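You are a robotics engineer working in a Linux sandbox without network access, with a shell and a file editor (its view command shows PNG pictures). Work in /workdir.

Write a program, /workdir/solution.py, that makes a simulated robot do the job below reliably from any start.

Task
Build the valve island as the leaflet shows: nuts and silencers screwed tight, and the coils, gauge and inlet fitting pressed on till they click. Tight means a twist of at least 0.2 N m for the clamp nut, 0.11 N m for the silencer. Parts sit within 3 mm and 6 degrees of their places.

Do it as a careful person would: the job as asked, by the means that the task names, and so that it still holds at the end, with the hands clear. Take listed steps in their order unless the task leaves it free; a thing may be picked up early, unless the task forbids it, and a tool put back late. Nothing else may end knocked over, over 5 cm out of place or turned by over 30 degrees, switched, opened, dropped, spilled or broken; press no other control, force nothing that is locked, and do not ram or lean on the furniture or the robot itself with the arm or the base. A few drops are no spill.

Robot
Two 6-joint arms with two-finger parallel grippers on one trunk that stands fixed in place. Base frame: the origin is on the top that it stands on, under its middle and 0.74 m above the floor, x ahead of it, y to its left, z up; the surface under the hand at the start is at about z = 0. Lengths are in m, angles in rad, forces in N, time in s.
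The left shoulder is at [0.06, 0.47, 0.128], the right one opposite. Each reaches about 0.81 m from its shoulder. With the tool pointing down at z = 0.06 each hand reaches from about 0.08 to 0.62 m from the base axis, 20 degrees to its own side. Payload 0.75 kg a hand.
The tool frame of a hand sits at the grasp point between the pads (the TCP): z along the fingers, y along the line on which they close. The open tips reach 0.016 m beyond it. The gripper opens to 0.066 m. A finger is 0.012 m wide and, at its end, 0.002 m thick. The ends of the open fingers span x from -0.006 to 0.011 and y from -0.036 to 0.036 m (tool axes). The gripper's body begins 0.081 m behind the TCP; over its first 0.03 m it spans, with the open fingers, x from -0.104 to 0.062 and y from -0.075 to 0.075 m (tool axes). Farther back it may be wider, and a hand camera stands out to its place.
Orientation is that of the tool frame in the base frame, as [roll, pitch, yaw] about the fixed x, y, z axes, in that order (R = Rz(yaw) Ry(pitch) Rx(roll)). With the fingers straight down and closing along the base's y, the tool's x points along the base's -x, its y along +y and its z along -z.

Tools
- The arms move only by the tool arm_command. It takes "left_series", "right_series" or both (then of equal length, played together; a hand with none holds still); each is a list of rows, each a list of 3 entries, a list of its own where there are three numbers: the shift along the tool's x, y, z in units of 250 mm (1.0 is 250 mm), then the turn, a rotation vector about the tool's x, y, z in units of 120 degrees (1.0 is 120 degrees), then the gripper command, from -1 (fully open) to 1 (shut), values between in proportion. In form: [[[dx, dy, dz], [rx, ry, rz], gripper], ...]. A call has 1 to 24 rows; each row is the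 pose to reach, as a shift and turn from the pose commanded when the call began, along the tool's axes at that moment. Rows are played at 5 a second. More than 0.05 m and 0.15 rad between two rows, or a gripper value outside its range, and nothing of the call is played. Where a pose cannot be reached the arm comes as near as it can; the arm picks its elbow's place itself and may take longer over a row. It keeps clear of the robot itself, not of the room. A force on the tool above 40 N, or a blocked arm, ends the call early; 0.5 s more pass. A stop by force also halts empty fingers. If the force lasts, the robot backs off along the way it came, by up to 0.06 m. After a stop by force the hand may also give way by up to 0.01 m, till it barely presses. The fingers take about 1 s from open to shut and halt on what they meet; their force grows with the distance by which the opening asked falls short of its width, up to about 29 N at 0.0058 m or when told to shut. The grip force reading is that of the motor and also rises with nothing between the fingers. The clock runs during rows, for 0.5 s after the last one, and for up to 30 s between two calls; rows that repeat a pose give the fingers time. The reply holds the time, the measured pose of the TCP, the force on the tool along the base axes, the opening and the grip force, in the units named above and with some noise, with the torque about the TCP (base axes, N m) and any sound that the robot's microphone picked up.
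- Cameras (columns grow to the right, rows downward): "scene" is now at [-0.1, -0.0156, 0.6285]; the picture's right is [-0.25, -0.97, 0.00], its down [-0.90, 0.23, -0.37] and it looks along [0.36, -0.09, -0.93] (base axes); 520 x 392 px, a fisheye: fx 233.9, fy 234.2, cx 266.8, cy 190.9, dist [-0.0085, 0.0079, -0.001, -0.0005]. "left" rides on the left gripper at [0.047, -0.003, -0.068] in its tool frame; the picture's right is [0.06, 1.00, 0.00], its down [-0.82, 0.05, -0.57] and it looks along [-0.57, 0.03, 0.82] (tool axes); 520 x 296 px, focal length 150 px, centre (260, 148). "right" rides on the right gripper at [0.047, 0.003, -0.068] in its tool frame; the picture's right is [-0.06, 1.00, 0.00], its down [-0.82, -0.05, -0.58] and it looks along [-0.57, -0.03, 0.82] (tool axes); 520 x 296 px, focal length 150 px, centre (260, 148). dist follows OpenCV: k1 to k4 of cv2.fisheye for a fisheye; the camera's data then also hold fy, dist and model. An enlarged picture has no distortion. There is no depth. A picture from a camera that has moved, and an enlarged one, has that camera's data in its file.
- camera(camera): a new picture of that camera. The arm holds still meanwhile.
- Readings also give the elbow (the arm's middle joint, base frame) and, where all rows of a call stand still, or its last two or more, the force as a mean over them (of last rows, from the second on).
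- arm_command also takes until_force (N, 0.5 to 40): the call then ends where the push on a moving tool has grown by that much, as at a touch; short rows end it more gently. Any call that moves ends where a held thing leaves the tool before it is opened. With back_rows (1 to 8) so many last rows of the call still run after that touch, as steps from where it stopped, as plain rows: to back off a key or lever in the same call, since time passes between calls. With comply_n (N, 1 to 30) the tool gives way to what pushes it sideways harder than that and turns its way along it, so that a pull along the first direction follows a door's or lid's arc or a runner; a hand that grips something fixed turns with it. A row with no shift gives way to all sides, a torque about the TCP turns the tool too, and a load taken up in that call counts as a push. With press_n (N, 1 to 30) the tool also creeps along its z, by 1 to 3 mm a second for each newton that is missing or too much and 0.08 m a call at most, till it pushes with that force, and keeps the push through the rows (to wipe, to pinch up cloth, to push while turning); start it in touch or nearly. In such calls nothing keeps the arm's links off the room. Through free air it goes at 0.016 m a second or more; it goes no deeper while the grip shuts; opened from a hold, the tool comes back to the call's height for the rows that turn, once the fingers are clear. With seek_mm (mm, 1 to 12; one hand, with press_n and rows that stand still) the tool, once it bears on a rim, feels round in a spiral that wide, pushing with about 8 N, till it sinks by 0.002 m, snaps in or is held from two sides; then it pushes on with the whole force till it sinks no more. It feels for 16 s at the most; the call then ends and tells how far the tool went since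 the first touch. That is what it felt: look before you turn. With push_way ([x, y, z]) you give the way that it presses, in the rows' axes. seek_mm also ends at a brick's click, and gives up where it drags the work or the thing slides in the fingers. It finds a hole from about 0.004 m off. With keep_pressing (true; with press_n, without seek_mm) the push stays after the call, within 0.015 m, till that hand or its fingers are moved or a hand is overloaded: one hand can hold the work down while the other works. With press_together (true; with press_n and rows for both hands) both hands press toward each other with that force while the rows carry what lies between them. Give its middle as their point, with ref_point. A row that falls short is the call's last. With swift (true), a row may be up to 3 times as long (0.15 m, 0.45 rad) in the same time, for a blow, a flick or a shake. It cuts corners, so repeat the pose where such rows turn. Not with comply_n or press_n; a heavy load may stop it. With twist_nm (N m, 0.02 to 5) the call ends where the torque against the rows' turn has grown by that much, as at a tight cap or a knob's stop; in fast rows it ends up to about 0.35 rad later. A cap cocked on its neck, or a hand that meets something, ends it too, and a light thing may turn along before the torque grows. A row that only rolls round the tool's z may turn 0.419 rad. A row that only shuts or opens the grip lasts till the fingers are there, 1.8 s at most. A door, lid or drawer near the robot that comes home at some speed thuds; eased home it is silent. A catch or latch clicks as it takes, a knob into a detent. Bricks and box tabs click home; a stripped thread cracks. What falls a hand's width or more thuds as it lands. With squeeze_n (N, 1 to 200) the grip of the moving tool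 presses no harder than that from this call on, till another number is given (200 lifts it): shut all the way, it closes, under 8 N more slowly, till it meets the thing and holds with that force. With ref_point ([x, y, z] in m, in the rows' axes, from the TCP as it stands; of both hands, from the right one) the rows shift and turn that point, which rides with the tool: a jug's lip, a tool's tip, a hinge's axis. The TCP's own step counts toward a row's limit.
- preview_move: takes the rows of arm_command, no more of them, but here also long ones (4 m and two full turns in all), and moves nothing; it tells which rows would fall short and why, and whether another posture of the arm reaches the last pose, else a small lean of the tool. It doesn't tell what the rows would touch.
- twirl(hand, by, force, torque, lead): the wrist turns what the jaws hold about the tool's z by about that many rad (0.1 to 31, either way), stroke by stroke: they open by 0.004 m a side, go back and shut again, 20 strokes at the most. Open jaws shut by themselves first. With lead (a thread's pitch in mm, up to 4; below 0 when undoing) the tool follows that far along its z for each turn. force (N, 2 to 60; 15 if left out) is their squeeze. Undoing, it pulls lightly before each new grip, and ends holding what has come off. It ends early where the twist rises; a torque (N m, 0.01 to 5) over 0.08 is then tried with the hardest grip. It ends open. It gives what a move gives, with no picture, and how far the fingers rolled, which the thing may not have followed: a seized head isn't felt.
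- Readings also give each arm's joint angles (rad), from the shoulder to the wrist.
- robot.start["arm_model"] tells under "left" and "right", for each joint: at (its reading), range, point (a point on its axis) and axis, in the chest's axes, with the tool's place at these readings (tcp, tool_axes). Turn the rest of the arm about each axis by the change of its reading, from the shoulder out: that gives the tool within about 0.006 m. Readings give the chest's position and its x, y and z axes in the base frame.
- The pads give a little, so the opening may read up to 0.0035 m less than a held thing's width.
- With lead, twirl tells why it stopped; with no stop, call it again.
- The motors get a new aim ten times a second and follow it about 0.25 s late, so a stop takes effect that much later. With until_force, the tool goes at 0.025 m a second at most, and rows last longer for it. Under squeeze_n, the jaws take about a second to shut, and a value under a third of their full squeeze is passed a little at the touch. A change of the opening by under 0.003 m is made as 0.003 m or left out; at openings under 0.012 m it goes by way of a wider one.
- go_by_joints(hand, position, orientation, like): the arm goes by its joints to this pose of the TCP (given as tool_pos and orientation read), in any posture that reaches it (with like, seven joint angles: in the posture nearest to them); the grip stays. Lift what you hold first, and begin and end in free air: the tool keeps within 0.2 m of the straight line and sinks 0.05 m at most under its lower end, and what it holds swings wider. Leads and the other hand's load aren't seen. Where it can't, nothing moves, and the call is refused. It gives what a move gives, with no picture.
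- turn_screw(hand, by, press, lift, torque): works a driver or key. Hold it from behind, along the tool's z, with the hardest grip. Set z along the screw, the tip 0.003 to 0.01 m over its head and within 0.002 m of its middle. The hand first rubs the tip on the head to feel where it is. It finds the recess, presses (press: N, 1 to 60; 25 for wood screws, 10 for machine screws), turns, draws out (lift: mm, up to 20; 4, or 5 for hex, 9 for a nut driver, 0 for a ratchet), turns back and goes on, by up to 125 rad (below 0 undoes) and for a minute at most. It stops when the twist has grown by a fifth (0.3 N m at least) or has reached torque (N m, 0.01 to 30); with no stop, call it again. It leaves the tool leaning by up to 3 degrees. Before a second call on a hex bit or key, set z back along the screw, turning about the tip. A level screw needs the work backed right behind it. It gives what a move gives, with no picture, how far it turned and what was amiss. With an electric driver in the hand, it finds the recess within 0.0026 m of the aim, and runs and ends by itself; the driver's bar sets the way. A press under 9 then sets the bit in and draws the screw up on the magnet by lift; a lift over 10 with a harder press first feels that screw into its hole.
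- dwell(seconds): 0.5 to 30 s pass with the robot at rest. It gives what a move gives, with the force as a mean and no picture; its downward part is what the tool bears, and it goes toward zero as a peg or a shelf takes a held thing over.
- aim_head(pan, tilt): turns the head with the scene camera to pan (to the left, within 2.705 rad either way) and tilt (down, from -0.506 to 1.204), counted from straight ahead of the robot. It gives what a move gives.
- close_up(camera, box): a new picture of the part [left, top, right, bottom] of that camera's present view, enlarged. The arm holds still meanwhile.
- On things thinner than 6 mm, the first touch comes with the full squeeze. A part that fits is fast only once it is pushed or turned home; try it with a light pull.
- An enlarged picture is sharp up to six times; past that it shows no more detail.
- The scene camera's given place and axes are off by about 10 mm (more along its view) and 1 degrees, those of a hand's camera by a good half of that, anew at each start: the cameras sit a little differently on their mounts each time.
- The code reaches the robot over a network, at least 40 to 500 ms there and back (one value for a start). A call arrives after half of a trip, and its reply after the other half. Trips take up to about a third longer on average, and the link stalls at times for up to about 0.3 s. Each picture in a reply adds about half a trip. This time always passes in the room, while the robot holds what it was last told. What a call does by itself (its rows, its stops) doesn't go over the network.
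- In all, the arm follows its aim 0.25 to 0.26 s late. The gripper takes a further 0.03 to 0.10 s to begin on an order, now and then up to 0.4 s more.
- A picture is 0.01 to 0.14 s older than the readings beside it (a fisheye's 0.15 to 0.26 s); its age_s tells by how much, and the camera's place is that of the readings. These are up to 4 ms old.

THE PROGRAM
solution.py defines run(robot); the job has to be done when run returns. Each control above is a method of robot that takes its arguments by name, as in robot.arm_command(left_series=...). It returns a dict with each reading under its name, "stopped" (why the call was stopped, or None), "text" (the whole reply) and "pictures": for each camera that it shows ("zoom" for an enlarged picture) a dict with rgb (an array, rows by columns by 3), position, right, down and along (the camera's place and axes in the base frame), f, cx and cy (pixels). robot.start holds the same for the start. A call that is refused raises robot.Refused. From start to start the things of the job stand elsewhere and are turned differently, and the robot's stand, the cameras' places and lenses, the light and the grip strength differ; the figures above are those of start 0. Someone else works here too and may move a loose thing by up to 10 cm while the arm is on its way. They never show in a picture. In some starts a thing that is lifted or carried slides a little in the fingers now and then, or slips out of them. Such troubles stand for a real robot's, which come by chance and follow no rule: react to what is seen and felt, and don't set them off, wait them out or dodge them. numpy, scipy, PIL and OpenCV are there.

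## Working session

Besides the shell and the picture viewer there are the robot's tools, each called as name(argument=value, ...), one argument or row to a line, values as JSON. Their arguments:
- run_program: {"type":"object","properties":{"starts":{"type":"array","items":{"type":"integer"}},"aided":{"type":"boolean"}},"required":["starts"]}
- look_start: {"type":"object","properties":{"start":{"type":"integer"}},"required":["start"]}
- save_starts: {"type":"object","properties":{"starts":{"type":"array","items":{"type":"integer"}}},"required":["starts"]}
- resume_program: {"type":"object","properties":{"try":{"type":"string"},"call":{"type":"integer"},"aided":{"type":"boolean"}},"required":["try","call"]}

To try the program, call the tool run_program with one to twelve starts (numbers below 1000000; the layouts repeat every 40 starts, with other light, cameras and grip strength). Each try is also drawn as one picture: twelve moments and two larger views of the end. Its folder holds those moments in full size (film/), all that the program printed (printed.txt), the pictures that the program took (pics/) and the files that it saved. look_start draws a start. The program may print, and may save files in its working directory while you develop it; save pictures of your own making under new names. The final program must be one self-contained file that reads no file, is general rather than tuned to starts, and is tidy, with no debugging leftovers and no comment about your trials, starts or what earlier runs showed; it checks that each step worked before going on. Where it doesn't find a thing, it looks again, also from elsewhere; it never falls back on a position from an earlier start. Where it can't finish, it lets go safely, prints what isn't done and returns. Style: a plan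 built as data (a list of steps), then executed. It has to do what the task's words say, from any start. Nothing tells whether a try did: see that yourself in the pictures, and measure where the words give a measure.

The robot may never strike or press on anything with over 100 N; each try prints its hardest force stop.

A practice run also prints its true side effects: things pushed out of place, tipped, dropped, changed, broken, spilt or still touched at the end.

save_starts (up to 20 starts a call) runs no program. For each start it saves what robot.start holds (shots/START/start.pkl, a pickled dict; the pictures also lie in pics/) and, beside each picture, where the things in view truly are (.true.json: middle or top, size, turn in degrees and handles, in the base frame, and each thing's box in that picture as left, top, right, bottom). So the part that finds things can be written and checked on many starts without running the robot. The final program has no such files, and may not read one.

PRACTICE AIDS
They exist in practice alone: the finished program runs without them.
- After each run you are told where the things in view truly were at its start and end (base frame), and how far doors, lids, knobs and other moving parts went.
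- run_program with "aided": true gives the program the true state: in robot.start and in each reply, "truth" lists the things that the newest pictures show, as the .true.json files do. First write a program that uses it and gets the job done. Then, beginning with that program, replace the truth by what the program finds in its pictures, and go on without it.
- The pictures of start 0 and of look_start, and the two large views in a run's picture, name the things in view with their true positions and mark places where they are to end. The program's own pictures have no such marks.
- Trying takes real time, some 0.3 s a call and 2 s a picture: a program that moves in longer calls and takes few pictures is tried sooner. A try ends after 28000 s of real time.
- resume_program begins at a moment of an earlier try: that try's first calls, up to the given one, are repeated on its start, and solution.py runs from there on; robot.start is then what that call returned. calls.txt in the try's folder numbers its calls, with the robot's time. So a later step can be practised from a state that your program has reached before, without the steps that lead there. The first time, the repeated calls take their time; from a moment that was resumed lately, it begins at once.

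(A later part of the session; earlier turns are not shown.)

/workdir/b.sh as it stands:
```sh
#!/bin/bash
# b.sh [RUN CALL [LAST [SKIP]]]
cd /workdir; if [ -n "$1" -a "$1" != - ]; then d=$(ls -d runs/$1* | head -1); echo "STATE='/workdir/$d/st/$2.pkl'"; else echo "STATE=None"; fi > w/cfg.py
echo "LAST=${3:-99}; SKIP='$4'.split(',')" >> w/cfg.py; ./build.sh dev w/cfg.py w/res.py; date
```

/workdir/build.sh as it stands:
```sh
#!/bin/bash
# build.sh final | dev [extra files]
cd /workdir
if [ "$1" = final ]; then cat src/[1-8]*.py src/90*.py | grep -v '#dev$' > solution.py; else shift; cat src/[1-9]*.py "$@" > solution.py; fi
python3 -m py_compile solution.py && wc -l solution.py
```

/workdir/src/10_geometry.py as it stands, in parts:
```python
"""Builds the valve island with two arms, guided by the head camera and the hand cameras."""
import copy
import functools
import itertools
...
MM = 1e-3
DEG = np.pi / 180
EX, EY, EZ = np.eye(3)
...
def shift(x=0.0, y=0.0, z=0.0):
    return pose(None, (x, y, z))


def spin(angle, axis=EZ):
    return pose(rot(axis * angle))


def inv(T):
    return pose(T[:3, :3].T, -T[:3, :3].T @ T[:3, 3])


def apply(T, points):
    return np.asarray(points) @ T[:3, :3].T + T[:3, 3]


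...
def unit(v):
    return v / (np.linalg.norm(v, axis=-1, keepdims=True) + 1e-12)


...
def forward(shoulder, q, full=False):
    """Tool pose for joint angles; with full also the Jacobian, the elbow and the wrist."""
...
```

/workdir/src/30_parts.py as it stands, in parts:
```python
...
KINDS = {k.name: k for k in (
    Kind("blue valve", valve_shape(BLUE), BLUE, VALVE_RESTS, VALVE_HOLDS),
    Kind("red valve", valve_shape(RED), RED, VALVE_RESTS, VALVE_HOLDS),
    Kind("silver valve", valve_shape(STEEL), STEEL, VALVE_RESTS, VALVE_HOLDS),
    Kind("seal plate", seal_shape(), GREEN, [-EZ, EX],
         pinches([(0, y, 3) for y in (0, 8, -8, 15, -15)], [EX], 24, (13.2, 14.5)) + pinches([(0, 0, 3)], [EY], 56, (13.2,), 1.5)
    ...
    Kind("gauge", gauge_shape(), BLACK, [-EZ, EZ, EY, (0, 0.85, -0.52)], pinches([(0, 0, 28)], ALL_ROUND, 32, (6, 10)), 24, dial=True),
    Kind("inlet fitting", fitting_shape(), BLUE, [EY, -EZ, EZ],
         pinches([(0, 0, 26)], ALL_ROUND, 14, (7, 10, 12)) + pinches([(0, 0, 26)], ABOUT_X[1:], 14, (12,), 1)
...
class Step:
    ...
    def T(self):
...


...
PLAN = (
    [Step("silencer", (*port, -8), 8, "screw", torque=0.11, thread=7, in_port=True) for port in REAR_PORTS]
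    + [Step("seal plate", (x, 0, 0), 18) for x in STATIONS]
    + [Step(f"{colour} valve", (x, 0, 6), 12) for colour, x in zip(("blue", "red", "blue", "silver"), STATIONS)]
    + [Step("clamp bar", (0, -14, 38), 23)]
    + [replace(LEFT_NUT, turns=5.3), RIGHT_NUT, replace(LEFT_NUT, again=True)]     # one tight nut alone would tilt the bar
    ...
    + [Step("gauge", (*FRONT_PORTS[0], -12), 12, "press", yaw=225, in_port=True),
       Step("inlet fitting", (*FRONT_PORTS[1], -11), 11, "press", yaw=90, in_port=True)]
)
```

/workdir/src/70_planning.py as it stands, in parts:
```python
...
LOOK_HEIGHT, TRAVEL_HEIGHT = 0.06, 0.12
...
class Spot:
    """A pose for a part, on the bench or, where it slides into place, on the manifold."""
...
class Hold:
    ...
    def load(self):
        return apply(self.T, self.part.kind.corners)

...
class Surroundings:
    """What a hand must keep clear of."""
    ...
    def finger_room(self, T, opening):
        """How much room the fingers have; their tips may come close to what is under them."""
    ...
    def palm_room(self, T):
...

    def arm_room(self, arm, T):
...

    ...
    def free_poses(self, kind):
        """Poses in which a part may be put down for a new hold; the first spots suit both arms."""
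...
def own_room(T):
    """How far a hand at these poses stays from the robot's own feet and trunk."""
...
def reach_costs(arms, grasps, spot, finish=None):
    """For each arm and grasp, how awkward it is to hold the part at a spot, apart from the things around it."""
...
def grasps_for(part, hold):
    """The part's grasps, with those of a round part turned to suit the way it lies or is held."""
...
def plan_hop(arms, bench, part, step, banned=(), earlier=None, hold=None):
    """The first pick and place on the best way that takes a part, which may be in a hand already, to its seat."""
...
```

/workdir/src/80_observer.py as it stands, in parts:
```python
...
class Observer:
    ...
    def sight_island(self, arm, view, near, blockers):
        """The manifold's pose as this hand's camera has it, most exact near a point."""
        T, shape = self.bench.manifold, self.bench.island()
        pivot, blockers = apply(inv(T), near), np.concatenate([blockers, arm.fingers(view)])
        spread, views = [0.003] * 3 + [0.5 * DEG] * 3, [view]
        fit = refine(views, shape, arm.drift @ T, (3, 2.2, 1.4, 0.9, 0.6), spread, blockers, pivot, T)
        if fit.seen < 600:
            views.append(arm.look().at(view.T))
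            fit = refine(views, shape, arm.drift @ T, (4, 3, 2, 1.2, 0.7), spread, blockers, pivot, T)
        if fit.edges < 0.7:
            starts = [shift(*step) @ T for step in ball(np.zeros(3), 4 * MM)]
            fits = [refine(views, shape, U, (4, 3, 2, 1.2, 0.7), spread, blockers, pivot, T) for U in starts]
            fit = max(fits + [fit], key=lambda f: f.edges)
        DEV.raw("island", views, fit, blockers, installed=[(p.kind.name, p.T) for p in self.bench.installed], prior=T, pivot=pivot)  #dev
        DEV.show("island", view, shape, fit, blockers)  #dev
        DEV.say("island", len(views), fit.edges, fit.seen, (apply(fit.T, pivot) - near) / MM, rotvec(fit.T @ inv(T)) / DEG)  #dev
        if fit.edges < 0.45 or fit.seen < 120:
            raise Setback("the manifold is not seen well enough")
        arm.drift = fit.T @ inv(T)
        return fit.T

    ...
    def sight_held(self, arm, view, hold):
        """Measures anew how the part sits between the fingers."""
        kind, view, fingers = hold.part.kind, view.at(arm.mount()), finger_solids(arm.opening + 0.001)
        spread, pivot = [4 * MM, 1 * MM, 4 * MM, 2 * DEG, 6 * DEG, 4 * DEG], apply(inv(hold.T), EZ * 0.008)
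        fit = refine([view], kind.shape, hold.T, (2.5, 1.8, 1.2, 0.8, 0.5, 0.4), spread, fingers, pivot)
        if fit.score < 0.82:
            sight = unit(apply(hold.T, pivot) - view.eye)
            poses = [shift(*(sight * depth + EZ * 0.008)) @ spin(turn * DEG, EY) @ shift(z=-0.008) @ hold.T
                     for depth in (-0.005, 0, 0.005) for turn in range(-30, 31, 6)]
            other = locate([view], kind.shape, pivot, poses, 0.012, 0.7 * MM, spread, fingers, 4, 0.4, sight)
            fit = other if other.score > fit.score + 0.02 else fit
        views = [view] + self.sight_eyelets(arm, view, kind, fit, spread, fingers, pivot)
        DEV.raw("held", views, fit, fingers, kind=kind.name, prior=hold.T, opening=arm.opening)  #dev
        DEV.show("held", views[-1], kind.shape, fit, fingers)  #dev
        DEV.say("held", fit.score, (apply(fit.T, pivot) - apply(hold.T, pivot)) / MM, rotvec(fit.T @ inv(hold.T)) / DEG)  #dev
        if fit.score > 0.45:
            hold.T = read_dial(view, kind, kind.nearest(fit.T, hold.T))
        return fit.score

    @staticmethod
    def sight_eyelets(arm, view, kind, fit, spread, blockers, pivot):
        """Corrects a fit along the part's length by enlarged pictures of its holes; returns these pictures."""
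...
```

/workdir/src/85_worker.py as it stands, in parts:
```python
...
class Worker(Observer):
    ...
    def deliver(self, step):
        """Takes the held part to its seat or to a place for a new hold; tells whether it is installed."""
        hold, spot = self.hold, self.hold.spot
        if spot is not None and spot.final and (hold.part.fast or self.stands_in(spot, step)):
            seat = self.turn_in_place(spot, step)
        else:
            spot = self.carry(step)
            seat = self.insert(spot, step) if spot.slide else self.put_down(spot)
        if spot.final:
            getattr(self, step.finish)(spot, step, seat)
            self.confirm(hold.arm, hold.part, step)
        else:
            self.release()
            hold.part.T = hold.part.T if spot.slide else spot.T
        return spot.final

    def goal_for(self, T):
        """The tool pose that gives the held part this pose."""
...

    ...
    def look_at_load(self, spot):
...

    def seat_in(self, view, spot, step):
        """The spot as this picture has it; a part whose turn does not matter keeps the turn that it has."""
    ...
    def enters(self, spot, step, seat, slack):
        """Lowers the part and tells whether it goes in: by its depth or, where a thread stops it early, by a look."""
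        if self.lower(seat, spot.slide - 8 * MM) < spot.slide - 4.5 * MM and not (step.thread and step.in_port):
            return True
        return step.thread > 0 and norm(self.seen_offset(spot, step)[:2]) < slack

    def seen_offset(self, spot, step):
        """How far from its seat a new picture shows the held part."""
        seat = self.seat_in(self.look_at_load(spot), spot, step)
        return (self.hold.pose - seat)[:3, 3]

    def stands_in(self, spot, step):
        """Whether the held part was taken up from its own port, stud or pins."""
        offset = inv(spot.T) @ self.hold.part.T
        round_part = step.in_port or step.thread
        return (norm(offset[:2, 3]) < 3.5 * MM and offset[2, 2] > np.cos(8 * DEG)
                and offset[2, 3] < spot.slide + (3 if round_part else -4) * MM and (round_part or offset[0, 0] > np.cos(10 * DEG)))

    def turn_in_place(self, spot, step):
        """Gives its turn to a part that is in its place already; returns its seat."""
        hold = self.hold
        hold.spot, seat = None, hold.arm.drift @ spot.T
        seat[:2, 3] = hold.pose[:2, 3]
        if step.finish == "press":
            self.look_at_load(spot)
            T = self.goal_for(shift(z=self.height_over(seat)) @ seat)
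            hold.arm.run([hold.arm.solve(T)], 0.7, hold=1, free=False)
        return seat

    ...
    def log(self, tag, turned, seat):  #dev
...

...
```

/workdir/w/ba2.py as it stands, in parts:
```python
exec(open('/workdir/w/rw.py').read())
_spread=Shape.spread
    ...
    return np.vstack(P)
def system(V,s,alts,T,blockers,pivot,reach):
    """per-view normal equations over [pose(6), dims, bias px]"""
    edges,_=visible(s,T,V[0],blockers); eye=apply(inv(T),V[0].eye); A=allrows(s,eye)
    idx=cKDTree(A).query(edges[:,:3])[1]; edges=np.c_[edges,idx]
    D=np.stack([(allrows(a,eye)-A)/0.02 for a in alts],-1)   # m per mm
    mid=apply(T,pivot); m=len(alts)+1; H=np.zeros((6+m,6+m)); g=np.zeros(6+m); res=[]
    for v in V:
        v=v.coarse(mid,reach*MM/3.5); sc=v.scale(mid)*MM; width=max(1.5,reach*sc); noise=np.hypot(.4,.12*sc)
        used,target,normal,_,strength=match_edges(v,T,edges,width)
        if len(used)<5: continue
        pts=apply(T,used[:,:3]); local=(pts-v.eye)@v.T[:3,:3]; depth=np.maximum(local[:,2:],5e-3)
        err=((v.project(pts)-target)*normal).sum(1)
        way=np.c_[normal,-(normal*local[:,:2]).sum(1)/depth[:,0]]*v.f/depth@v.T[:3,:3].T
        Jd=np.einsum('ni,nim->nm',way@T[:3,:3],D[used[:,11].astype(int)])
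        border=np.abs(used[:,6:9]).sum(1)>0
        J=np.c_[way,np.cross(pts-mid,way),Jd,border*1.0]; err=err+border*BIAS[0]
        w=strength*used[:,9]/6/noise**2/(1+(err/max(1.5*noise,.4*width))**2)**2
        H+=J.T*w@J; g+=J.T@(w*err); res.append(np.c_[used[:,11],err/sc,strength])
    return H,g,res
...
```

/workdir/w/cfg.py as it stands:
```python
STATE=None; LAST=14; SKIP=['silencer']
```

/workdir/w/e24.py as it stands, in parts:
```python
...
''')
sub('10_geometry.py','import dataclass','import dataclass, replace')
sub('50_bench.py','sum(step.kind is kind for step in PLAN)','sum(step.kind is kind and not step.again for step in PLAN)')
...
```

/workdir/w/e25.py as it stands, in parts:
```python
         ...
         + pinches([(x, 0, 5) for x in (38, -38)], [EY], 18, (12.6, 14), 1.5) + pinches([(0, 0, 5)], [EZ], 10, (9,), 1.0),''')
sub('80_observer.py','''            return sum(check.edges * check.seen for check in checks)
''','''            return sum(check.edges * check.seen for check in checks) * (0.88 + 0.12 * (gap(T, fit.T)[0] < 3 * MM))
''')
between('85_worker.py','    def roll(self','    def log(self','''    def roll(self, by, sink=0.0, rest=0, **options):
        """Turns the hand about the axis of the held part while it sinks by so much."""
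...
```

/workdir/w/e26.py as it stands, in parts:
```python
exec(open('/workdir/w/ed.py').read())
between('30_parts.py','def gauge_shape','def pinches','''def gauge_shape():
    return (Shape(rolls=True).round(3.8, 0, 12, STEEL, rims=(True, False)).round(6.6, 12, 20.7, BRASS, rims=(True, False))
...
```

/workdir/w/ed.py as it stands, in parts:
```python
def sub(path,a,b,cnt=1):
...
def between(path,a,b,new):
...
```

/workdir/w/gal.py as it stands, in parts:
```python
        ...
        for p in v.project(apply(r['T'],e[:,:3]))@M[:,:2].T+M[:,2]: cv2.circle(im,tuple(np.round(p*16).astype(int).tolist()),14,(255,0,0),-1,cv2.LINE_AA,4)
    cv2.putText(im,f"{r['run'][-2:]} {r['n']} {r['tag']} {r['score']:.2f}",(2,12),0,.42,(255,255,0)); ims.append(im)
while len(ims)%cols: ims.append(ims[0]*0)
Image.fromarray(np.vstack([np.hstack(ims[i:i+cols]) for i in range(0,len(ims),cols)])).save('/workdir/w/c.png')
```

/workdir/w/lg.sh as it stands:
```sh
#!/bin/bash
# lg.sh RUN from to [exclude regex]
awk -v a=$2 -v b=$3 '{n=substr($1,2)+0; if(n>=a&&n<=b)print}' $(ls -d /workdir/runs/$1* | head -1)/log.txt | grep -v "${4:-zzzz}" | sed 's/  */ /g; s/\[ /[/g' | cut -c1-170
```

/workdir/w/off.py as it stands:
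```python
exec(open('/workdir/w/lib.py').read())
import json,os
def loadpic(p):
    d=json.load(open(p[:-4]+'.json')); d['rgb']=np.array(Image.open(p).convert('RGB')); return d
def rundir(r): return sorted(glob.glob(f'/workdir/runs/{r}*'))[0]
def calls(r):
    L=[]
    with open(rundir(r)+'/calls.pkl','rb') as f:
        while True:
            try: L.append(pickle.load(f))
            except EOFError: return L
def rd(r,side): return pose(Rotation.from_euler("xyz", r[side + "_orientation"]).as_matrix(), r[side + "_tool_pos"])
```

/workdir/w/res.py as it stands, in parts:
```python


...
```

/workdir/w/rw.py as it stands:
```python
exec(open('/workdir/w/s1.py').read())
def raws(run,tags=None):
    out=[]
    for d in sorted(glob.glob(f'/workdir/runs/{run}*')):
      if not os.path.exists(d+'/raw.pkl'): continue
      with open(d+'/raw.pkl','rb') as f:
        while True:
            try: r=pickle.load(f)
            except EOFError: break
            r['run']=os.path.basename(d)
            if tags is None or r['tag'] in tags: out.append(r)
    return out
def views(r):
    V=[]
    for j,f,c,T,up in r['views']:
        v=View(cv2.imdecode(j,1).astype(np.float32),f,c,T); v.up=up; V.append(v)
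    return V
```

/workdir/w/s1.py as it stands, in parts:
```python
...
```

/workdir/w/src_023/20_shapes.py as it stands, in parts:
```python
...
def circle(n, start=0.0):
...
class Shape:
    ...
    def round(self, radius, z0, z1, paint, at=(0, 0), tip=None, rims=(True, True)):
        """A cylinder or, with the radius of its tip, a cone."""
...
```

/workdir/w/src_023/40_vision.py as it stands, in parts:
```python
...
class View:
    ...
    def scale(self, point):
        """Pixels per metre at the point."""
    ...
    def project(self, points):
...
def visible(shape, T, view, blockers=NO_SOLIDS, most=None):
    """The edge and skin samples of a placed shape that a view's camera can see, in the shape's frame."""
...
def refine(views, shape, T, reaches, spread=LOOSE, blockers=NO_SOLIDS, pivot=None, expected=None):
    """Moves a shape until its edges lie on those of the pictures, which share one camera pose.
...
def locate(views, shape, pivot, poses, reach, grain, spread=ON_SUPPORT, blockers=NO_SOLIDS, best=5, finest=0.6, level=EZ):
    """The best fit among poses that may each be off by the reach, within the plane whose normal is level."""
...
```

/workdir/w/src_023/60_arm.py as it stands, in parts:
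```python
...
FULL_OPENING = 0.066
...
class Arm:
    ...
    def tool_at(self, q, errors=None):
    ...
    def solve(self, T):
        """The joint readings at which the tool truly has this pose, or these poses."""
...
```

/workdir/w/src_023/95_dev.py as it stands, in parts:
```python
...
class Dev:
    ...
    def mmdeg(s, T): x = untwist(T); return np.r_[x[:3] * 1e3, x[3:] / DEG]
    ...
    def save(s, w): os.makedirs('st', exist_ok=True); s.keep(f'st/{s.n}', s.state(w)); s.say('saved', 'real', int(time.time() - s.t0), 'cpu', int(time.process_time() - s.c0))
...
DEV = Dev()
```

```bash
cd /workdir; export OMP_NUM_THREADS=1 OPENBLAS_NUM_THREADS=1; ./b.sh >/dev/null; cat > w/t4.py <<'E'
exec(open('/workdir/w/rw.py').read())
kind=KINDS['inlet fitting']; ims=[]; S=200
def crop(v,T,bl,c0,txt):
    c=v.project(apply(c0,kind.centre)); h=1.25*kind.radius*v.scale(apply(c0,kind.centre)); k=S/2/h
    M=np.array([[k,0,S/2-k*c[0]],[0,k,S/2-k*c[1]]]); im=cv2.warpAffine(v.rgb,M,(S,S),flags=cv2.INTER_CUBIC); im=(255*(im.clip(0,255)/255)**.7).astype(np.uint8)
    e,_=visible(kind.shape,T,v,bl)
    for p in v.project(apply(T,e[:,:3]))@M[:,:2].T+M[:,2]: cv2.circle(im,tuple(np.round(p*16).astype(int).tolist()),12,(255,0,0),-1,cv2.LINE_AA,4)
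    cv2.putText(im,txt,(2,12),0,.42,(255,255,0)); return im
R=[r for r in raws('02[25]') if r.get('kind')==kind.name]
for a,r in zip(R,R[1:]):
    if r['tag']!='held' or a['tag']=='held': continue
    v=views(r)[0]; bl=r['blockers'].astype(float); P=r['prior']
    spread, pivot = [4 * MM, 1 * MM, 4 * MM, 2 * DEG, 6 * DEG, 4 * DEG], apply(inv(P), EZ * 0.008)
    slant=lambda T: np.degrees(np.arctan2(-T[0,2],-T[2,2]))
    if abs(slant(P))<10: continue
    fits=[refine([v], kind.shape, P@spin(k*15*DEG), (2.5, 1.8, 1.2, 0.8, 0.5, 0.4), spread, bl, pivot) for k in (0,1,2,3)]
    f=max(fits,key=lambda f:f.score)
    sight = unit(apply(P, pivot) - v.eye)
    poses = [shift(*(sight * depth + EZ * 0.008)) @ spin(turn * DEG, EY) @ shift(z=-0.008) @ P for depth in (-0.005, 0, 0.005) for turn in range(-30, 31, 6)]
    o = locate([v], kind.shape, pivot, poses, 0.012, 0.7 * MM, spread, bl, 4, 0.4, sight)
    print(r['run'][-2:],r['n'],'prior %.0f'%slant(P),'old %.0f'%slant(r['T']),' '.join('%.0f/%.2f/%.0f'%(slant(x.T),x.score,x.seen) for x in fits+[o]),(apply(f.T,pivot)-apply(P,pivot))/MM)
    ims.append(np.vstack([crop(v,fits[0].T,bl,P,f"{r['run'][-2:]} {r['n']}"),crop(v,o.T,bl,P,'wide')]))
ims=ims[:14]
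while len(ims)%7: ims.append(ims[0]*0)
Image.fromarray(np.vstack([np.hstack(ims[i:i+7]) for i in range(0,len(ims),7)])).save('/workdir/w/c.png')
E
python3 w/t4.py
```

```text
40 1090 prior -120 old -121 -120/0.62/136 -120/0.62/143 -121/0.60/130 -120/0.61/142 -120/0.63/138 [-1.57  0.27 -0.11]
40 1108 prior -45 old -30 -46/0.75/118 -46/0.79/115 -44/0.74/114 -43/0.72/117 -29/0.84/81 [-1.9   1.16  1.65]
40 1149 prior -45 old -33 -45/0.73/120 -43/0.71/116 -43/0.69/118 -47/0.72/128 -29/0.80/82 [-1.71  0.31  2.85]
40 1210 prior -45 old -29 -45/0.72/128 -46/0.73/125 -45/0.72/118 -44/0.74/133 -29/0.82/84 [-1.35  2.93  4.29]
42 1024 prior -45 old -28 -46/0.76/130 -47/0.75/129 -43/0.75/130 -44/0.75/137 -32/0.83/88 [-1.74 -0.36  3.02]
42 1054 prior 60 old 62 61/0.70/127 61/0.66/127 62/0.63/126 61/0.64/128 61/0.71/130 [ 2.78  0.14 -0.75]
43 1114 prior -75 old -75 -76/0.71/167 -76/0.71/163 -76/0.66/153 -76/0.70/160 -76/0.72/166 [-2.5   0.31  1.49]
43 1133 prior -45 old -45 -45/0.70/136 -46/0.73/138 -44/0.69/134 -45/0.69/133 -27/0.73/79 [-1.83  0.88  2.09]
47 1030 prior -120 old -121 -121/0.64/138 -121/0.64/140 -122/0.64/142 -121/0.65/137 -121/0.65/141 [0.16 1.71 0.87]
47 1048 prior -45 old -42 -44/0.76/113 -44/0.77/111 -44/0.72/115 -44/0.71/113 -23/0.80/81 [-1.26  0.87  2.03]
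47 1115 prior -45 old -31 -46/0.80/113 -46/0.80/113 -46/0.75/114 -43/0.71/116 -23/0.83/79 [-0.15  0.87  0.83]
55 1149 prior -90 old -89 -90/0.76/186 -90/0.76/185 -90/0.71/183 -90/0.75/187 -90/0.77/187 [-1.04 -0.02  0.05]
55 1167 prior -45 old -46 -46/0.82/131 -46/0.81/133 -43/0.79/134 -46/0.80/129 -46/0.82/131 [-1.19  0.24  1.18]
62 1222 prior -90 old -90 -91/0.76/187 -91/0.77/187 -91/0.70/189 -91/0.73/184 -91/0.76/187 [0.32 0.36 0.8 ]
62 1238 prior -45 old -45 -40/0.76/134 -40/0.78/134 -38/0.75/129 -41/0.74/135 -26/0.81/85 [-3.04  1.38  3.36]
69 1225 prior -60 old -59 -61/0.80/117 -61/0.81/118 -60/0.74/117 -59/0.75/117 -61/0.81/114 [-2.02  1.23  0.41]
74 883 prior 60 old 65 60/0.38/115 62/0.36/125 61/0.35/131 59/0.38/124 64/0.58/116 [ 1.51 -1.41 -1.93]
```

View /workdir/w/c.png

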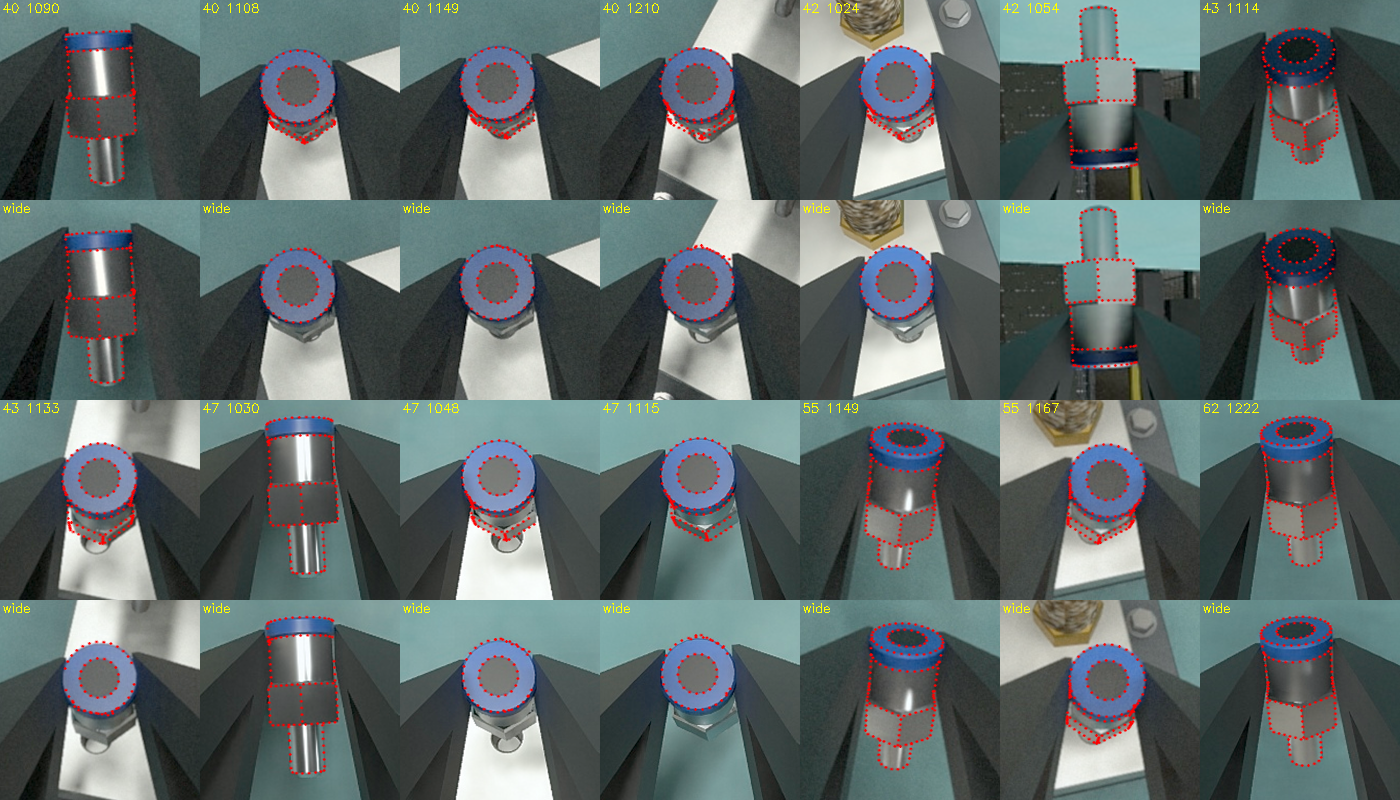

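```bash
cd /workdir; export OMP_NUM_THREADS=1 OPENBLAS_NUM_THREADS=1; cat > w/e27.py <<'E'
exec(open('/workdir/w/ed.py').read())
between('80_observer.py','''        fit = refine([view], kind.shape, hold.T, (2.5''','''        views = [view] + self.sight_eyelets(arm, view, kind, fit, spread, fingers, pivot)''','''        sight = unit(apply(hold.T, pivot) - view.eye)

        def merit(fit):     # a pose that shows few edges is borne out more easily
            return fit.score + 0.2 * np.log(fit.seen + 1) - 0.12 * np.arccos(min(fit.T[:3, 2] @ hold.T[:3, 2], 1))

        starts = [hold.T @ spin(turn * DEG) for turn in ((0, 20, -20) if kind.turns == 6 else (0,))]
        fit = max((refine([view], kind.shape, T, (2.5, 1.8, 1.2, 0.8, 0.5, 0.4), spread, fingers, pivot) for T in starts), key=merit)
        for enough, turns in ((0.82, range(-30, 31, 6)), (0.58, [*range(-78, -30, 6), *range(36, 79, 6)])):
            if fit.score < enough:
                poses = [shift(*(sight * depth + EZ * 0.008)) @ spin(turn * DEG, EY) @ shift(z=-0.008) @ hold.T
                         for depth in (-0.005, 0, 0.005) for turn in turns]
                other = locate([view], kind.shape, pivot, poses, 0.012, 0.7 * MM, spread, fingers, 4, 0.4, sight)
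                fit = other if merit(other) > merit(fit) + 0.02 else fit
''')
sub('80_observer.py','if fit.edges < 0.45 or fit.seen < 120:','if fit.edges < 0.45 or fit.edges * fit.seen < 60:')
sub('30_parts.py','11, "press", yaw=90, in_port=True)','11, "press", yaw=90)')
sub('85_worker.py','round_part = step.in_port or step.thread','round_part = step.kind.turns > 4')
sub('85_worker.py','(hold.part.fast or self.stands_in(spot, step)):','(hold.part.fast or self.stands_in(spot, step) and self.may_turn(spot, step)):')
sub('85_worker.py','''    def turn_in_place(self''','''    def may_turn(self, spot, step):
        """Whether the hand has room to give its turn to a part that is in its place."""
        hold, around = self.hold, Surroundings(self.bench)
        start, end = hold.arm.joints, hold.arm.solve(self.goal_for(spot.T))
        poses = [shift(z=spot.slide / 2) @ hold.arm.tool_at(q) for q in np.linspace(start, end, 12)]
        return step.finish != "press" or all(min(around.finger_room(T, hold.width), around.palm_room(T)) > MM for T in poses)

    def turn_in_place(self''')
between('85_worker.py','    def seen_offset(self','    def stands_in','''    def seen_offset(self, spot, step, seat):
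        """How far from its seat a new picture shows the held part."""
        view = self.look_at_load(spot)
        with contextlib.suppress(Setback):
            seat = self.seat_in(view, spot, step)
        return (self.hold.pose - seat)[:3, 3]

''')
sub('85_worker.py','self.seen_offset(spot, step)','self.seen_offset(spot, step, seat)',0)
sub('10_geometry.py','import copy\n','import contextlib\nimport copy\n')
E
python3 w/e27.py; ./b.sh; cat w/p4.py; grep -B4 -m1 "no hand" runs/022_start{40,43,47,74}/log.txt | sed 's/  */ /g; s/\[ /[/g; s/runs.022_start//; s/.log.txt//' | cut -c1-170; grep -h "no hand\|STEP" runs/022_start{40,43,47,74}/log.txt | grep -B1 "no hand" | uniq -f2 -c | cut -c1-90
```

```text
2631 solution.py
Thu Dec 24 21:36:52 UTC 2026
exec(open('/workdir/w/sv.py').read())
def ld(p):
    r=R(); r.start=dict(R.start); return DEV.load(r,p)
for n in sys.argv[1:]:
    w=ld(f'benches/{n}.pkl'); b=w.bench; print(n); t0=time.time()
    for st in PLAN:
        ps=sorted((p for p in b.loose if p.kind is st.kind),key=lambda p:p.middle@b.manifold[:3,0]); p=ps[0]
        try:
            for k in range(4):
                t=time.time(); DEV.echo=False; h=plan_hop(w.arms,b,p,st); c=h.cost; T=p.T@h.grasp
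                if c>5 or k: print('  ',st.part,h.arm.side,round(c,1),'from',p.middle*1e3,'w',h.width*1e3,'lean %.0f'%(np.arccos(-T[2,2])/DEG),'own %.0f'%(own_room(T)*1e3),'slide' if h.spot.slide else 'table',h.spot.T[:3,3]*1e3,h.spot.T[2,2].round(1),'%.1fs'%(time.time()-t))
                p.T=h.spot.T
                if h.spot.final: break
        except Setback as e: print('  ',st.part,repr(e),mmdeg(p.T))
        b.loose.remove(p); b.installed.append(Part(p.kind,st.T))
    print('total',time.time()-t0)
40-[140 277s] seated silencer 0.72 [0.04 0.02 1.68 0.54 0.21 31.74] [0.61 0.7 0.72 0.61 0.72 0.72 0.55 0.67 0.7 ]
40-[140 277s] RESULT silencer [0.19 -0.16 1.68 0.36 0.46 -28.26]
40-[140 277s] saved real 297 cpu 49
40-[140 277s] STEP 1 silencer
40:[143 284s] SETBACK no hand can bring the silencer to its place
--
43-[1161 2128s] hop inlet fitting right cost 0.23 legs 1 slant 0.0 checked 4 [288.36 -288.05 23.21 0.12 1.09 10.86] -> [287.73 -289.32 20.92 0. 0. -0.2 ]
43-[1163 2132s] island 1 0.54 671.93 [-0.63 0.27 1.43] [-0.47 0.59 -0.04]
43-[1163 2132s] seated inlet fitting 0.14 [-0.08 0.4 0.84 -1.25 -0.22 -2.61] [0.14 0.11 0.13 0.13 0.14 0.14 0.11 0.11 0.1 0.12 0.11 0.11]
43-[1163 2132s] part inlet fitting 0.61 [-4.21 -7.31 -8.53] low 24.96
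43:[1163 2132s] SETBACK no hand can bring the inlet fitting to its place
--
47-[754 1566s] pushed 1 [-1.4, -5.0, -0.7] [264.39 -50.83 98.96]
47-[754 1566s] FELT [-19.37 16.77 6. 14.78 -15.58 -3.11]
47-[754 1566s] SETBACK the right arm cannot reach there
47-[755 1567s] > arm_command {} right hand out of reach, approached as far as the arm can: row 2 (row 2: joint 5 at its end (1 is at the shoulder); short by 0.008 m and 0
47:[755 1567s] SETBACK no hand can bring the clamp nut to its place
--
74-[851 1440s] at grasp [0.93 0.17 -1.62 -0.05 -0.06 0.54] [-0.2 4.1 10.9]
74-[852 1441s] at grasp [0.94 0.07 -1.62 0.06 -0.06 0.54] [-1.3 3.7 13.3]
74-[853 1442s] gripped 30.4 32.0 33.2
74-[857 1451s] held 0.77 [0.58 0.93 2.2 ] [10.01 -1.63 -10.48]
74:[857 1451s] SETBACK no hand can bring the gauge to its place
      1 [140 277s] STEP 1 silencer
      8 [143 284s] SETBACK no hand can bring the silencer to its place
      1 --
      1 [509 909s] STEP 10 clamp bar
      2 [513 914s] SETBACK no hand can bring the clamp bar to its place
      1 --
      1 [1102 2002s] STEP 18 inlet fitting
      4 [1163 2132s] SETBACK no hand can bring the inlet fitting to its place
      1 --
      1 [620 1240s] STEP 12 clamp nut
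      4 [755 1567s] SETBACK no hand can bring the clamp nut to its place
      1 --
      1 [962 1972s] STEP 17 gauge
      5 [965 1980s] SETBACK no hand can bring the gauge to its place
      1 [1021 2117s] STEP 18 inlet fitting
      2 [1144 2436s] SETBACK no hand can bring the inlet fitting to its place
      1 --
      1 [845 1422s] STEP 17 gauge
      8 [857 1451s] SETBACK no hand can bring the gauge to its place
```

```bash
cd /workdir; export OMP_NUM_THREADS=1 OPENBLAS_NUM_THREADS=1; cat > w/why.py <<'E'
# why.py RUN CALL kind : why picks fail
exec(open('/workdir/w/sv.py').read())
import collections
def ld(p):
    r=R(); r.start=dict(R.start); return DEV.load(r,p)
def why(w,p,st):
    b=w.bench; g,roll=grasps_for(p,None); ar=Surroundings(b,p); c=reach_costs(w.arms,g,Spot(p.T)).reshape(2,-1)
    print(p.kind.name,mmdeg(p.T),'mid',p.middle*1e3,'score %.2f'%p.score,'reachable',np.isfinite(c).sum(1))
    for arm,row in zip(w.arms,c):
        L=[]
        for k in np.flatnonzero(np.isfinite(row)):
            T=p.T@g.T[k]; own=own_room(np.array([forward(arm.shoulder, arm.solve(shift(z=z) @ T)) for z in (0, LOOK_HEIGHT / 2)])).min()
            f=ar.finger_room(T,min(g.width[k]+.006,FULL_OPENING)); body=min(ar.palm_room(T),ar.palm_room(shift(z=LOOK_HEIGHT)@T),ar.arm_room(arm,T))
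            L.append((own*1e3,max(f,-.01)*1e3,body*1e3,np.arccos(-T[2,2])/DEG,g.slant[k]/DEG,row[k]))
        if L:
            L=np.array(L); ok=(L[:,0]>0,L[:,1]>1,L[:,2]>4); print(' ',arm.side,'ok own/fingers/body',[o.sum() for o in ok],'all',(ok[0]&ok[1]&ok[2]).sum())
            m=np.min([L[:,0]/3,L[:,1]-1,(L[:,2]-4)/3],0); print(L[np.argsort(-m)[:3]].round(1))
    try: t=time.time(); h=plan_hop(w.arms,b,p,st); print('  plan',h.arm.side,h.cost,time.time()-t)
    except Setback as e: print('  ',e)
if __name__=='__main__':
    w=ld(glob.glob(f'/workdir/runs/{sys.argv[1]}*')[0]+f'/st/{sys.argv[2]}.pkl'); st=next(s for s in PLAN if s.part==sys.argv[3]); DEV.echo=False
    for p in w.bench.loose:
        if p.kind is st.kind: why(w,p,st)
E
cd w; python3 why.py 022_start40 140 silencer; python3 why.py 022_start40 509 "clamp bar"; python3 why.py 022_start47 962 gauge;  python3 why.py 022_start74 845 gauge; ./lg.sh 022_start74 845 858; ./lg.sh 022_start40 509 530; ./lg.sh 022_start47 962 975
```

```text
silencer [ 223.5  -430.81    8.42  -84.13   38.65  -39.22] mid [ 241.64 -415.48    8.35] score 0.58 reachable [ 0 68]
  right ok own/fingers/body [np.int64(53), np.int64(0), np.int64(49)] all 0
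[[-11.5  -6.3  -8.8  29.8 120.    2.4]
 [ -2.8  -6.3  17.4  14.8 105.    2.4]
 [ 24.9  -7.   35.2  15.   90.    1.5]]
   no hand can bring the silencer to its place
clamp bar [179.74 -85.22   0.25   0.33   0.31  58.22] mid [179.77 -85.23   5.25] score 0.96 reachable [60 66]
  left ok own/fingers/body [np.int64(60), np.int64(59), np.int64(41)] all 41
[[  96.5 1000.    26.5    0.4    0.     1.7]
 [  96.1 1000.    26.5    0.4    0.     1.6]
 [  95.5 1000.    26.5    0.4    0.     1.3]]
  right ok own/fingers/body [np.int64(66), np.int64(66), np.int64(53)] all 53
[[  97.  1000.    86.5   14.9   15.     1.5]
 [  96.6 1000.    86.4   14.9   15.     1. ]
 [  96.5 1000.    85.1   14.9   15.     1.4]]
  plan right 0.11385001987218857 0.04199671745300293
gauge [365.46 -96.1   14.96 -33.36  82.02 -30.73] mid [383.82 -95.19  15.87] score 0.68 reachable [ 0 24]
  right ok own/fingers/body [np.int64(24), np.int64(21), np.int64(14)] all 14
[[342.3  46.   65.4  27.2  60.    1.7]
 [340.5  43.2  61.8  27.2  60.    1.5]
 [338.1  47.   59.7  27.2  60.    1.8]]
   no hand can bring the gauge to its place
gauge [  93.97 -300.44   36.71 -179.7     8.76   -0.75] mid [  94.13 -300.42   18.31] score 0.70 reachable [ 0 71]
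  right ok own/fingers/body [np.int64(46), np.int64(71), np.int64(58)] all 43
[[ 47.8  26.2  50.5  29.9 150.    0.8]
 [ 40.7  17.2  47.9  29.7 150.    1.8]
 [ 35.6  22.6  47.2  30.1 150.    1.5]]
  plan right 25.977645754814148 1.8304548263549805
[845 1422s] island 1 0.55 1130.21 [0.16 0.07 -1.06] [0.05 0.05 0.06]
[845 1422s] seated coil 0.77 [-0.2 0.61 -0.42 -0.04 -0.75 89.42] [0.77 0.77 0.55 0.51 0.36 0.35 0.38]
[845 1422s] RESULT coil [-0.32 0.51 -0.42 0.45 -0.5 -0.58]
[845 1422s] saved real 1237 cpu 104
[845 1422s] STEP 17 gauge
[845 1422s] hop gauge right cost 25.98 legs 3 slant 135.0 checked 287 [93.97 -300.44 36.71 -179.7 8.76 -0.75] -> [410. -18.35 15.97 -90. 0. 0. ]
[847 1430s] part gauge 0.79 [-1.97 -8.65 -2.93] low -2.96
[848 1430s] neighbours 1 0.56 17.26 [1.55 -11.18 -2.55] [0. -0.03 -0.09]
[848 1430s] hop gauge right cost 26.74 legs 3 slant 135.0 checked 290 [92.2 -308.49 36.73 178.05 6.88 -0.3 ] -> [410. -18.35 15.97 -90. 0. 0. ]
[851 1440s] at grasp [0.93 0.17 -1.62 -0.05 -0.06 0.54] [-0.2 4.1 10.9]
[852 1441s] at grasp [0.94 0.07 -1.62 0.06 -0.06 0.54] [-1.3 3.7 13.3]
[853 1442s] gripped 30.4 32.0 33.2
[857 1451s] held 0.77 [0.58 0.93 2.2 ] [10.01 -1.63 -10.48]
[857 1451s] SETBACK no hand can bring the gauge to its place
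[858 1454s] SETBACK no hand can bring the gauge to its place
[509 909s] island 1 0.83 1789.21 [-1.27 0.2 0.37] [0.21 -0.26 0.05]
[509 909s] seated silver valve 0.71 [-0.46 0.08 0.26 -0.52 0.48 0.7 ] [0.71 0.71 0.67 0.51]
[509 909s] RESULT silver valve [-0.23 0.33 0.26 -0.52 0.48 0.7 ]
[509 909s] saved real 771 cpu 97
[509 909s] STEP 10 clamp bar
[509 909s] hop clamp bar right cost 0.11 legs 1 slant 0.0 checked 2 [179.74 -85.22 0.25 0.33 0.31 58.22] -> [289.9 -155.11 69.99 0. 0. 89.73]
[512 914s] eyelet [108. 108. 108. 108. 108. 108. 108. 108. 76.] [-3. -2. -2. -2. -2. -2. -1. -1. 9.]
[512 914s] part clamp bar 0.77 [-58.02 -95.15 79.22] low 41.14
[513 914s] neighbours 1 0.41 544.92 [0.31 4.43 -2.52] [-1.53 -1.6 -1.49]
[513 914s] SETBACK no hand can bring the clamp bar to its place
[516 926s] SETBACK no hand can bring the clamp bar to its place
[516 926s] hop clamp bar right cost 0.11 legs 1 slant 0.0 checked 2 [141.29 -171.4 0.7 -0.05 -0.46 58.1 ] -> [289.9 -155.11 69.99 0. 0. 89.73]
[519 931s] eyelet [87. 104. 104. 203. 203. 203. 116. 115. 108.] [-16. -9. -9. -1. -1. -1. 6. 6. 14.]
[519 931s] part clamp bar 0.9 [-0.63 2.54 -1.85] low -2.93
[519 931s] hop clamp bar right cost 0.15 legs 1 slant 0.0 checked 2 [140.73 -168.84 1.78 -0.32 -1.28 58.48] -> [289.9 -155.11 69.99 0. 0. 89.73]
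[522 938s] at grasp [1. -0.01 -0.54 0.18 0.1 -0.31] [0.1 0.3 5.9]
[523 939s] gripped 17.7 18.0 33.7
[527 944s] eyelet [86. 98. 99. 204. 204. 204. 127. 155. 159.] [-16. -8. -8. -1. -1. -0. 6. 13. 14.]
[527 944s] held 0.76 [0.91 0.21 -1.26] [-0.02 0.39 -0.21]
[527 944s] island 1 0.84 1005.84 [0.06 -0.1 0.61] [-0.1 -0.12 0.11]
[527 944s] off [-1.48 1.18 40.73 0.79 0.47 0.08]
[962 1972s] island 1 0.52 1120.28 [-0.1 0.05 0.31] [-0.58 0.44 -0.09]
[962 1972s] seated coil 0.83 [0.56 0.29 0.02 -0.29 -1.1 179.34] [0.83 0.83 0.53 0.48 0.36 0.37 0.37]
[962 1972s] RESULT coil [0.52 0.13 0.02 0.7 -0.19 -0.65]
[962 1972s] saved real 1620 cpu 110
[962 1972s] STEP 17 gauge
[965 1980s] SETBACK no hand can bring the gauge to its place
[967 1985s] SETBACK no hand can bring the gauge to its place
[967 1985s] hop gauge right cost 15.25 legs 2 slant 60.0 checked 94 [368.15 -96.17 15.96 -70.08 68.01 -68.04] -> [100. -60. -0. 0. 0. 119.99]
[970 1993s] part gauge 0.67 [-0.79 -1.89 2.13] low 2.15
[971 1993s] neighbours 1 0.49 476.2 [0.65 -0.74 0.04] [-0.7 0.23 0.16]
[971 1993s] SETBACK no hand can bring the gauge to its place
[974 2004s] SETBACK no hand can bring the gauge to its place
```

```bash
cd /workdir/w; export OMP_NUM_THREADS=1 OPENBLAS_NUM_THREADS=1; cat > t5.py <<'E'
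__name__='x'; exec(open('/workdir/w/why.py').read())
w=ld('/workdir/runs/022_start47/st/962.pkl'); b=w.bench; st=next(s for s in PLAN if s.part=='gauge'); p=next(p for p in b.loose if p.kind is st.kind)
g,roll=grasps_for(p,None); ar=Surroundings(b,p); print(roll/DEG)
c=reach_costs(w.arms,g,Spot(p.T)); cols=np.flatnonzero(np.isfinite(c)); n=len(g.T)
print([(int(g.slant[k%n]/DEG+.5), int(np.arccos(-(p.T@g.T[k%n])[2,2])/DEG)) for k in cols])
S=[Spot(T@spin(-roll)) for T in ar.free_poses(p.kind)]; C=np.array([reach_costs(w.arms,g,s) for s in S]); print(len(S), np.isfinite(C[:,cols]).sum(0))
print([np.round((s.T@g.T[cols[0]%n])[2,:3],2).tolist() for s in S[:36:12]], p.T[2,:3], S[24].T[2,:3])
E
python3 t5.py; cat room.py | head -20; ls ../runs/022_start40/dbg | awk -F_ '$1>=139 && $1<=146' | tr '\n' ' '; cd ..; python3 w/sh.py 022_start40 1 1.6 inspect 143 143
```

```text
-48.580045900156136
[(60, 27), (75, 12), (90, 2), (105, 17), (120, 32), (135, 47), (60, 27), (75, 12), (90, 2), (105, 17), (120, 32), (135, 47), (60, 27), (75, 12), (90, 2), (105, 17), (120, 32), (135, 47), (60, 27), (75, 12), (90, 2), (105, 17), (120, 32), (135, 47)]
324 [ 80  96 105 102  86  65 120  95 105 101  86  64  79  97 105 101  86 126 119  95 105 101  84 125]
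[[0.87, 0.0, -0.5], [-0.87, 0.0, 0.5], [-0.5, 0.0, -0.87]] [-0.75 -0.66  0.05] [-0.75 -0.66  0.  ]
exec(open('/workdir/w/rw.py').read())
def at(run,n):
    d=rundir(run); st=max((int(f[:-4]) for f in os.listdir(d+'/st') if int(f[:-4])<=n)); w=mk(run,f'{d}/st/{st}.pkl')
    for c in calls(run)[:n]: w.link.readings.update(c[2])
    for a in w.arms: a.read=a.reading()
    return w
def rooms(run,n,side):
    w=at(run,n); a=w.arms[side=='right']; T=a.tool; S=Surroundings(w.bench)
    print(run,n,'tool',T[:3,3]/MM,'z',T[:3,2],'x',T[:3,0],'q',a.joints,'F',a.force,'open',a.opening/MM)
    print('  own',own_room(a.read)/MM,'palm',S.palm_room(T)/MM,'arm',S.arm_room(a,T)/MM)
    names=['manifold','holder','rack','robot','leaflet']+['stray']*len(w.bench.strays)+[p.kind.name for p in w.bench.loose]+['I:'+p.kind.name for p in w.bench.installed]
    for nm,(s,U) in zip(names,w.bench.members()):
        if not len(s.cloud): continue
        P=apply(inv(T)@U,s.cloud); f=distance_to(finger_solids(a.opening),P); p=distance_to(PALM_SOLIDS,P)
        if min(f.min(),p.min())<.02: print('   ',nm,'finger',round(f.min()/MM,1),P[f.argmin()]/MM,'palm',round(p.min()/MM,1),P[p.argmin()]/MM)
    print('   lowest per piece',[round(apply(T,c)[:,2].min()/MM,1) for c in hand_pieces(a.opening)])
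if __name__=='__main__' and len(sys.argv)>1:
    for k in range(1,len(sys.argv),3): rooms(sys.argv[k],int(sys.argv[k+1]),sys.argv[k+2])
0140_039_island.jpg 0140_040_seated.jpg 0143_041_inspect.jpg 0146_042_inspect.jpg 1
```

View /workdir/w/c.png

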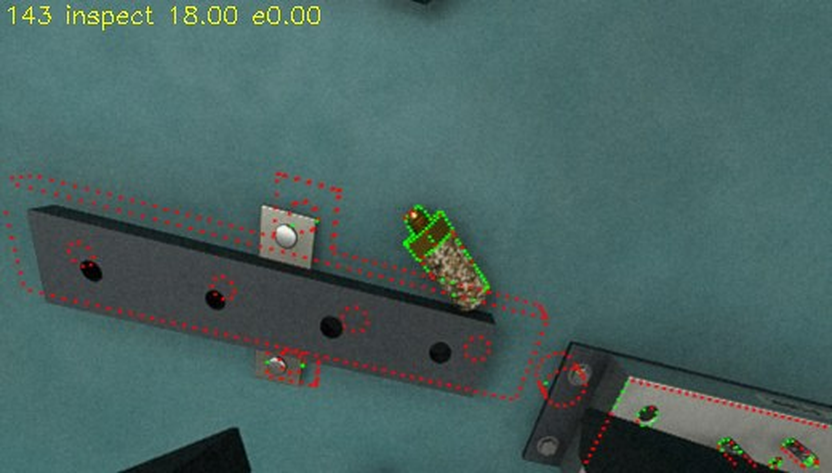

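```bash
cd /workdir/w; export OMP_NUM_THREADS=1 OPENBLAS_NUM_THREADS=1; cat > t6.py <<'E'
__name__='x'; exec(open('/workdir/w/why.py').read())
for d in sorted(glob.glob('/workdir/runs/02[125]*/st')):
    f=min(os.listdir(d),key=lambda s:int(s[:-4])); s=pickle.load(open(d+'/'+f,'rb')); print(d[14:-3],mmdeg(s['holder']),mmdeg(s['rack']),mmdeg(s['manifold'])[[0,1,5]])
E
python3 t6.py; sed -n 79,106p ../src/50_bench.py; sed -n 75,78p ../src/50_bench.py
```

```text
021_start0 [315. -20. -14.   0.   0.   0.] [-315.  -20.  -18.    0.    0.    0.] [ 304.99 -155.45  -90.31]
021_start2 [315. -20. -14.   0.   0.   0.] [-315.  -20.  -18.    0.    0.    0.] [297.82 -50.27 -90.42]
021_start22 [315. -20. -14.   0.   0.   0.] [-315.  -20.  -18.    0.    0.    0.] [301.43  -0.43 -90.42]
021_start29 [315. -20. -14.   0.   0.   0.] [-315.  -20.  -18.    0.    0.    0.] [252.59 -49.94 -90.18]
021_start3 [315. -20. -14.   0.   0.   0.] [-315.  -20.  -18.    0.    0.    0.] [ 310.3  -150.31  -90.02]
021_start7 [315. -20. -14.   0.   0.   0.] [-315.  -20.  -18.    0.    0.    0.] [304.05  53.84 -89.61]
022_start40 [306.96 -38.36  18.21  -0.97   0.12   0.04] [-315.  -20.  -18.    0.    0.    0.] [ 303.9  -155.18  -90.27]
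022_start42 [315. -20. -14.   0.   0.   0.] [-315.  -20.  -18.    0.    0.    0.] [294.7  -50.45 -90.54]
022_start43 [315. -20. -14.   0.   0.   0.] [-315.  -20.  -18.    0.    0.    0.] [ 307.21 -151.38  -90.2 ]
022_start47 [315. -20. -14.   0.   0.   0.] [-315.  -20.  -18.    0.    0.    0.] [302.59  52.54 -89.63]
022_start55 [315. -20. -14.   0.   0.   0.] [-315.  -20.  -18.    0.    0.    0.] [201.69 -55.6   90.  ]
022_start62 [315. -20. -14.   0.   0.   0.] [-315.  -20.  -18.    0.    0.    0.] [301.45  -0.68 -90.03]
022_start69 [315. -20. -14.   0.   0.   0.] [-315.  -20.  -18.    0.    0.    0.] [254.84 -49.03 -90.22]
022_start74 [315. -20. -14.   0.   0.   0.] [-315.  -20.  -18.    0.    0.    0.] [250.6  102.33 -89.69]
025_start42 [315. -20. -14.   0.   0.   0.] [-315.  -20.  -18.    0.    0.    0.] [294.58 -50.4  -90.43]
025_start55 [315. -20. -14.   0.   0.   0.] [-315.  -20.  -18.    0.    0.    0.] [202.   -54.48  90.21]
class Bench:
    """Fixtures and parts; the holder, the rack and installed parts are kept in the manifold's frame."""

    def __init__(self):
        self.manifold = self.holder = self.rack = None
        self.leaflet = Shape()
        self.loose, self.installed = [], []
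        self.refuted = []       # (kind, place) where a close look showed no such part
        self.strays = []        # places of things that were noticed but not recognised

    def fixtures(self):
        return [(MANIFOLD, self.manifold), (HOLDER, self.manifold @ self.holder), (RACK, self.manifold @ self.rack)]

    def members(self, without=None):
        """Everything but the robot's arms, as (shape, pose) pairs."""
        return (self.fixtures() + [(ROBOT, np.eye(4)), (self.leaflet, np.eye(4))]
                + [(STRAY, shift(*place)) for place in self.strays]
                + [(p.kind.shape, p.T) for p in self.loose if p is not without]
                + [(p.kind.shape, self.manifold @ p.T) for p in self.installed if p is not without])

    def solids(self, near, reach, without=None, skip=None):
        """The pieces that may hide something near a point."""
        solids = np.concatenate([moved_solids(s.solid, T) for s, T in self.members(without) if s is not skip])
        return solids[(solids[..., :3] @ near - solids[..., 3]).max(1) < reach]

    def cloud(self, without=None):
        return np.vstack([apply(T, shape.cloud) for shape, T in self.members(without)])

def levelled(T, height):
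    return pose(rot(EZ * np.arctan2(T[1, 0], T[0, 0])), (T[0, 3], T[1, 3], height))
```

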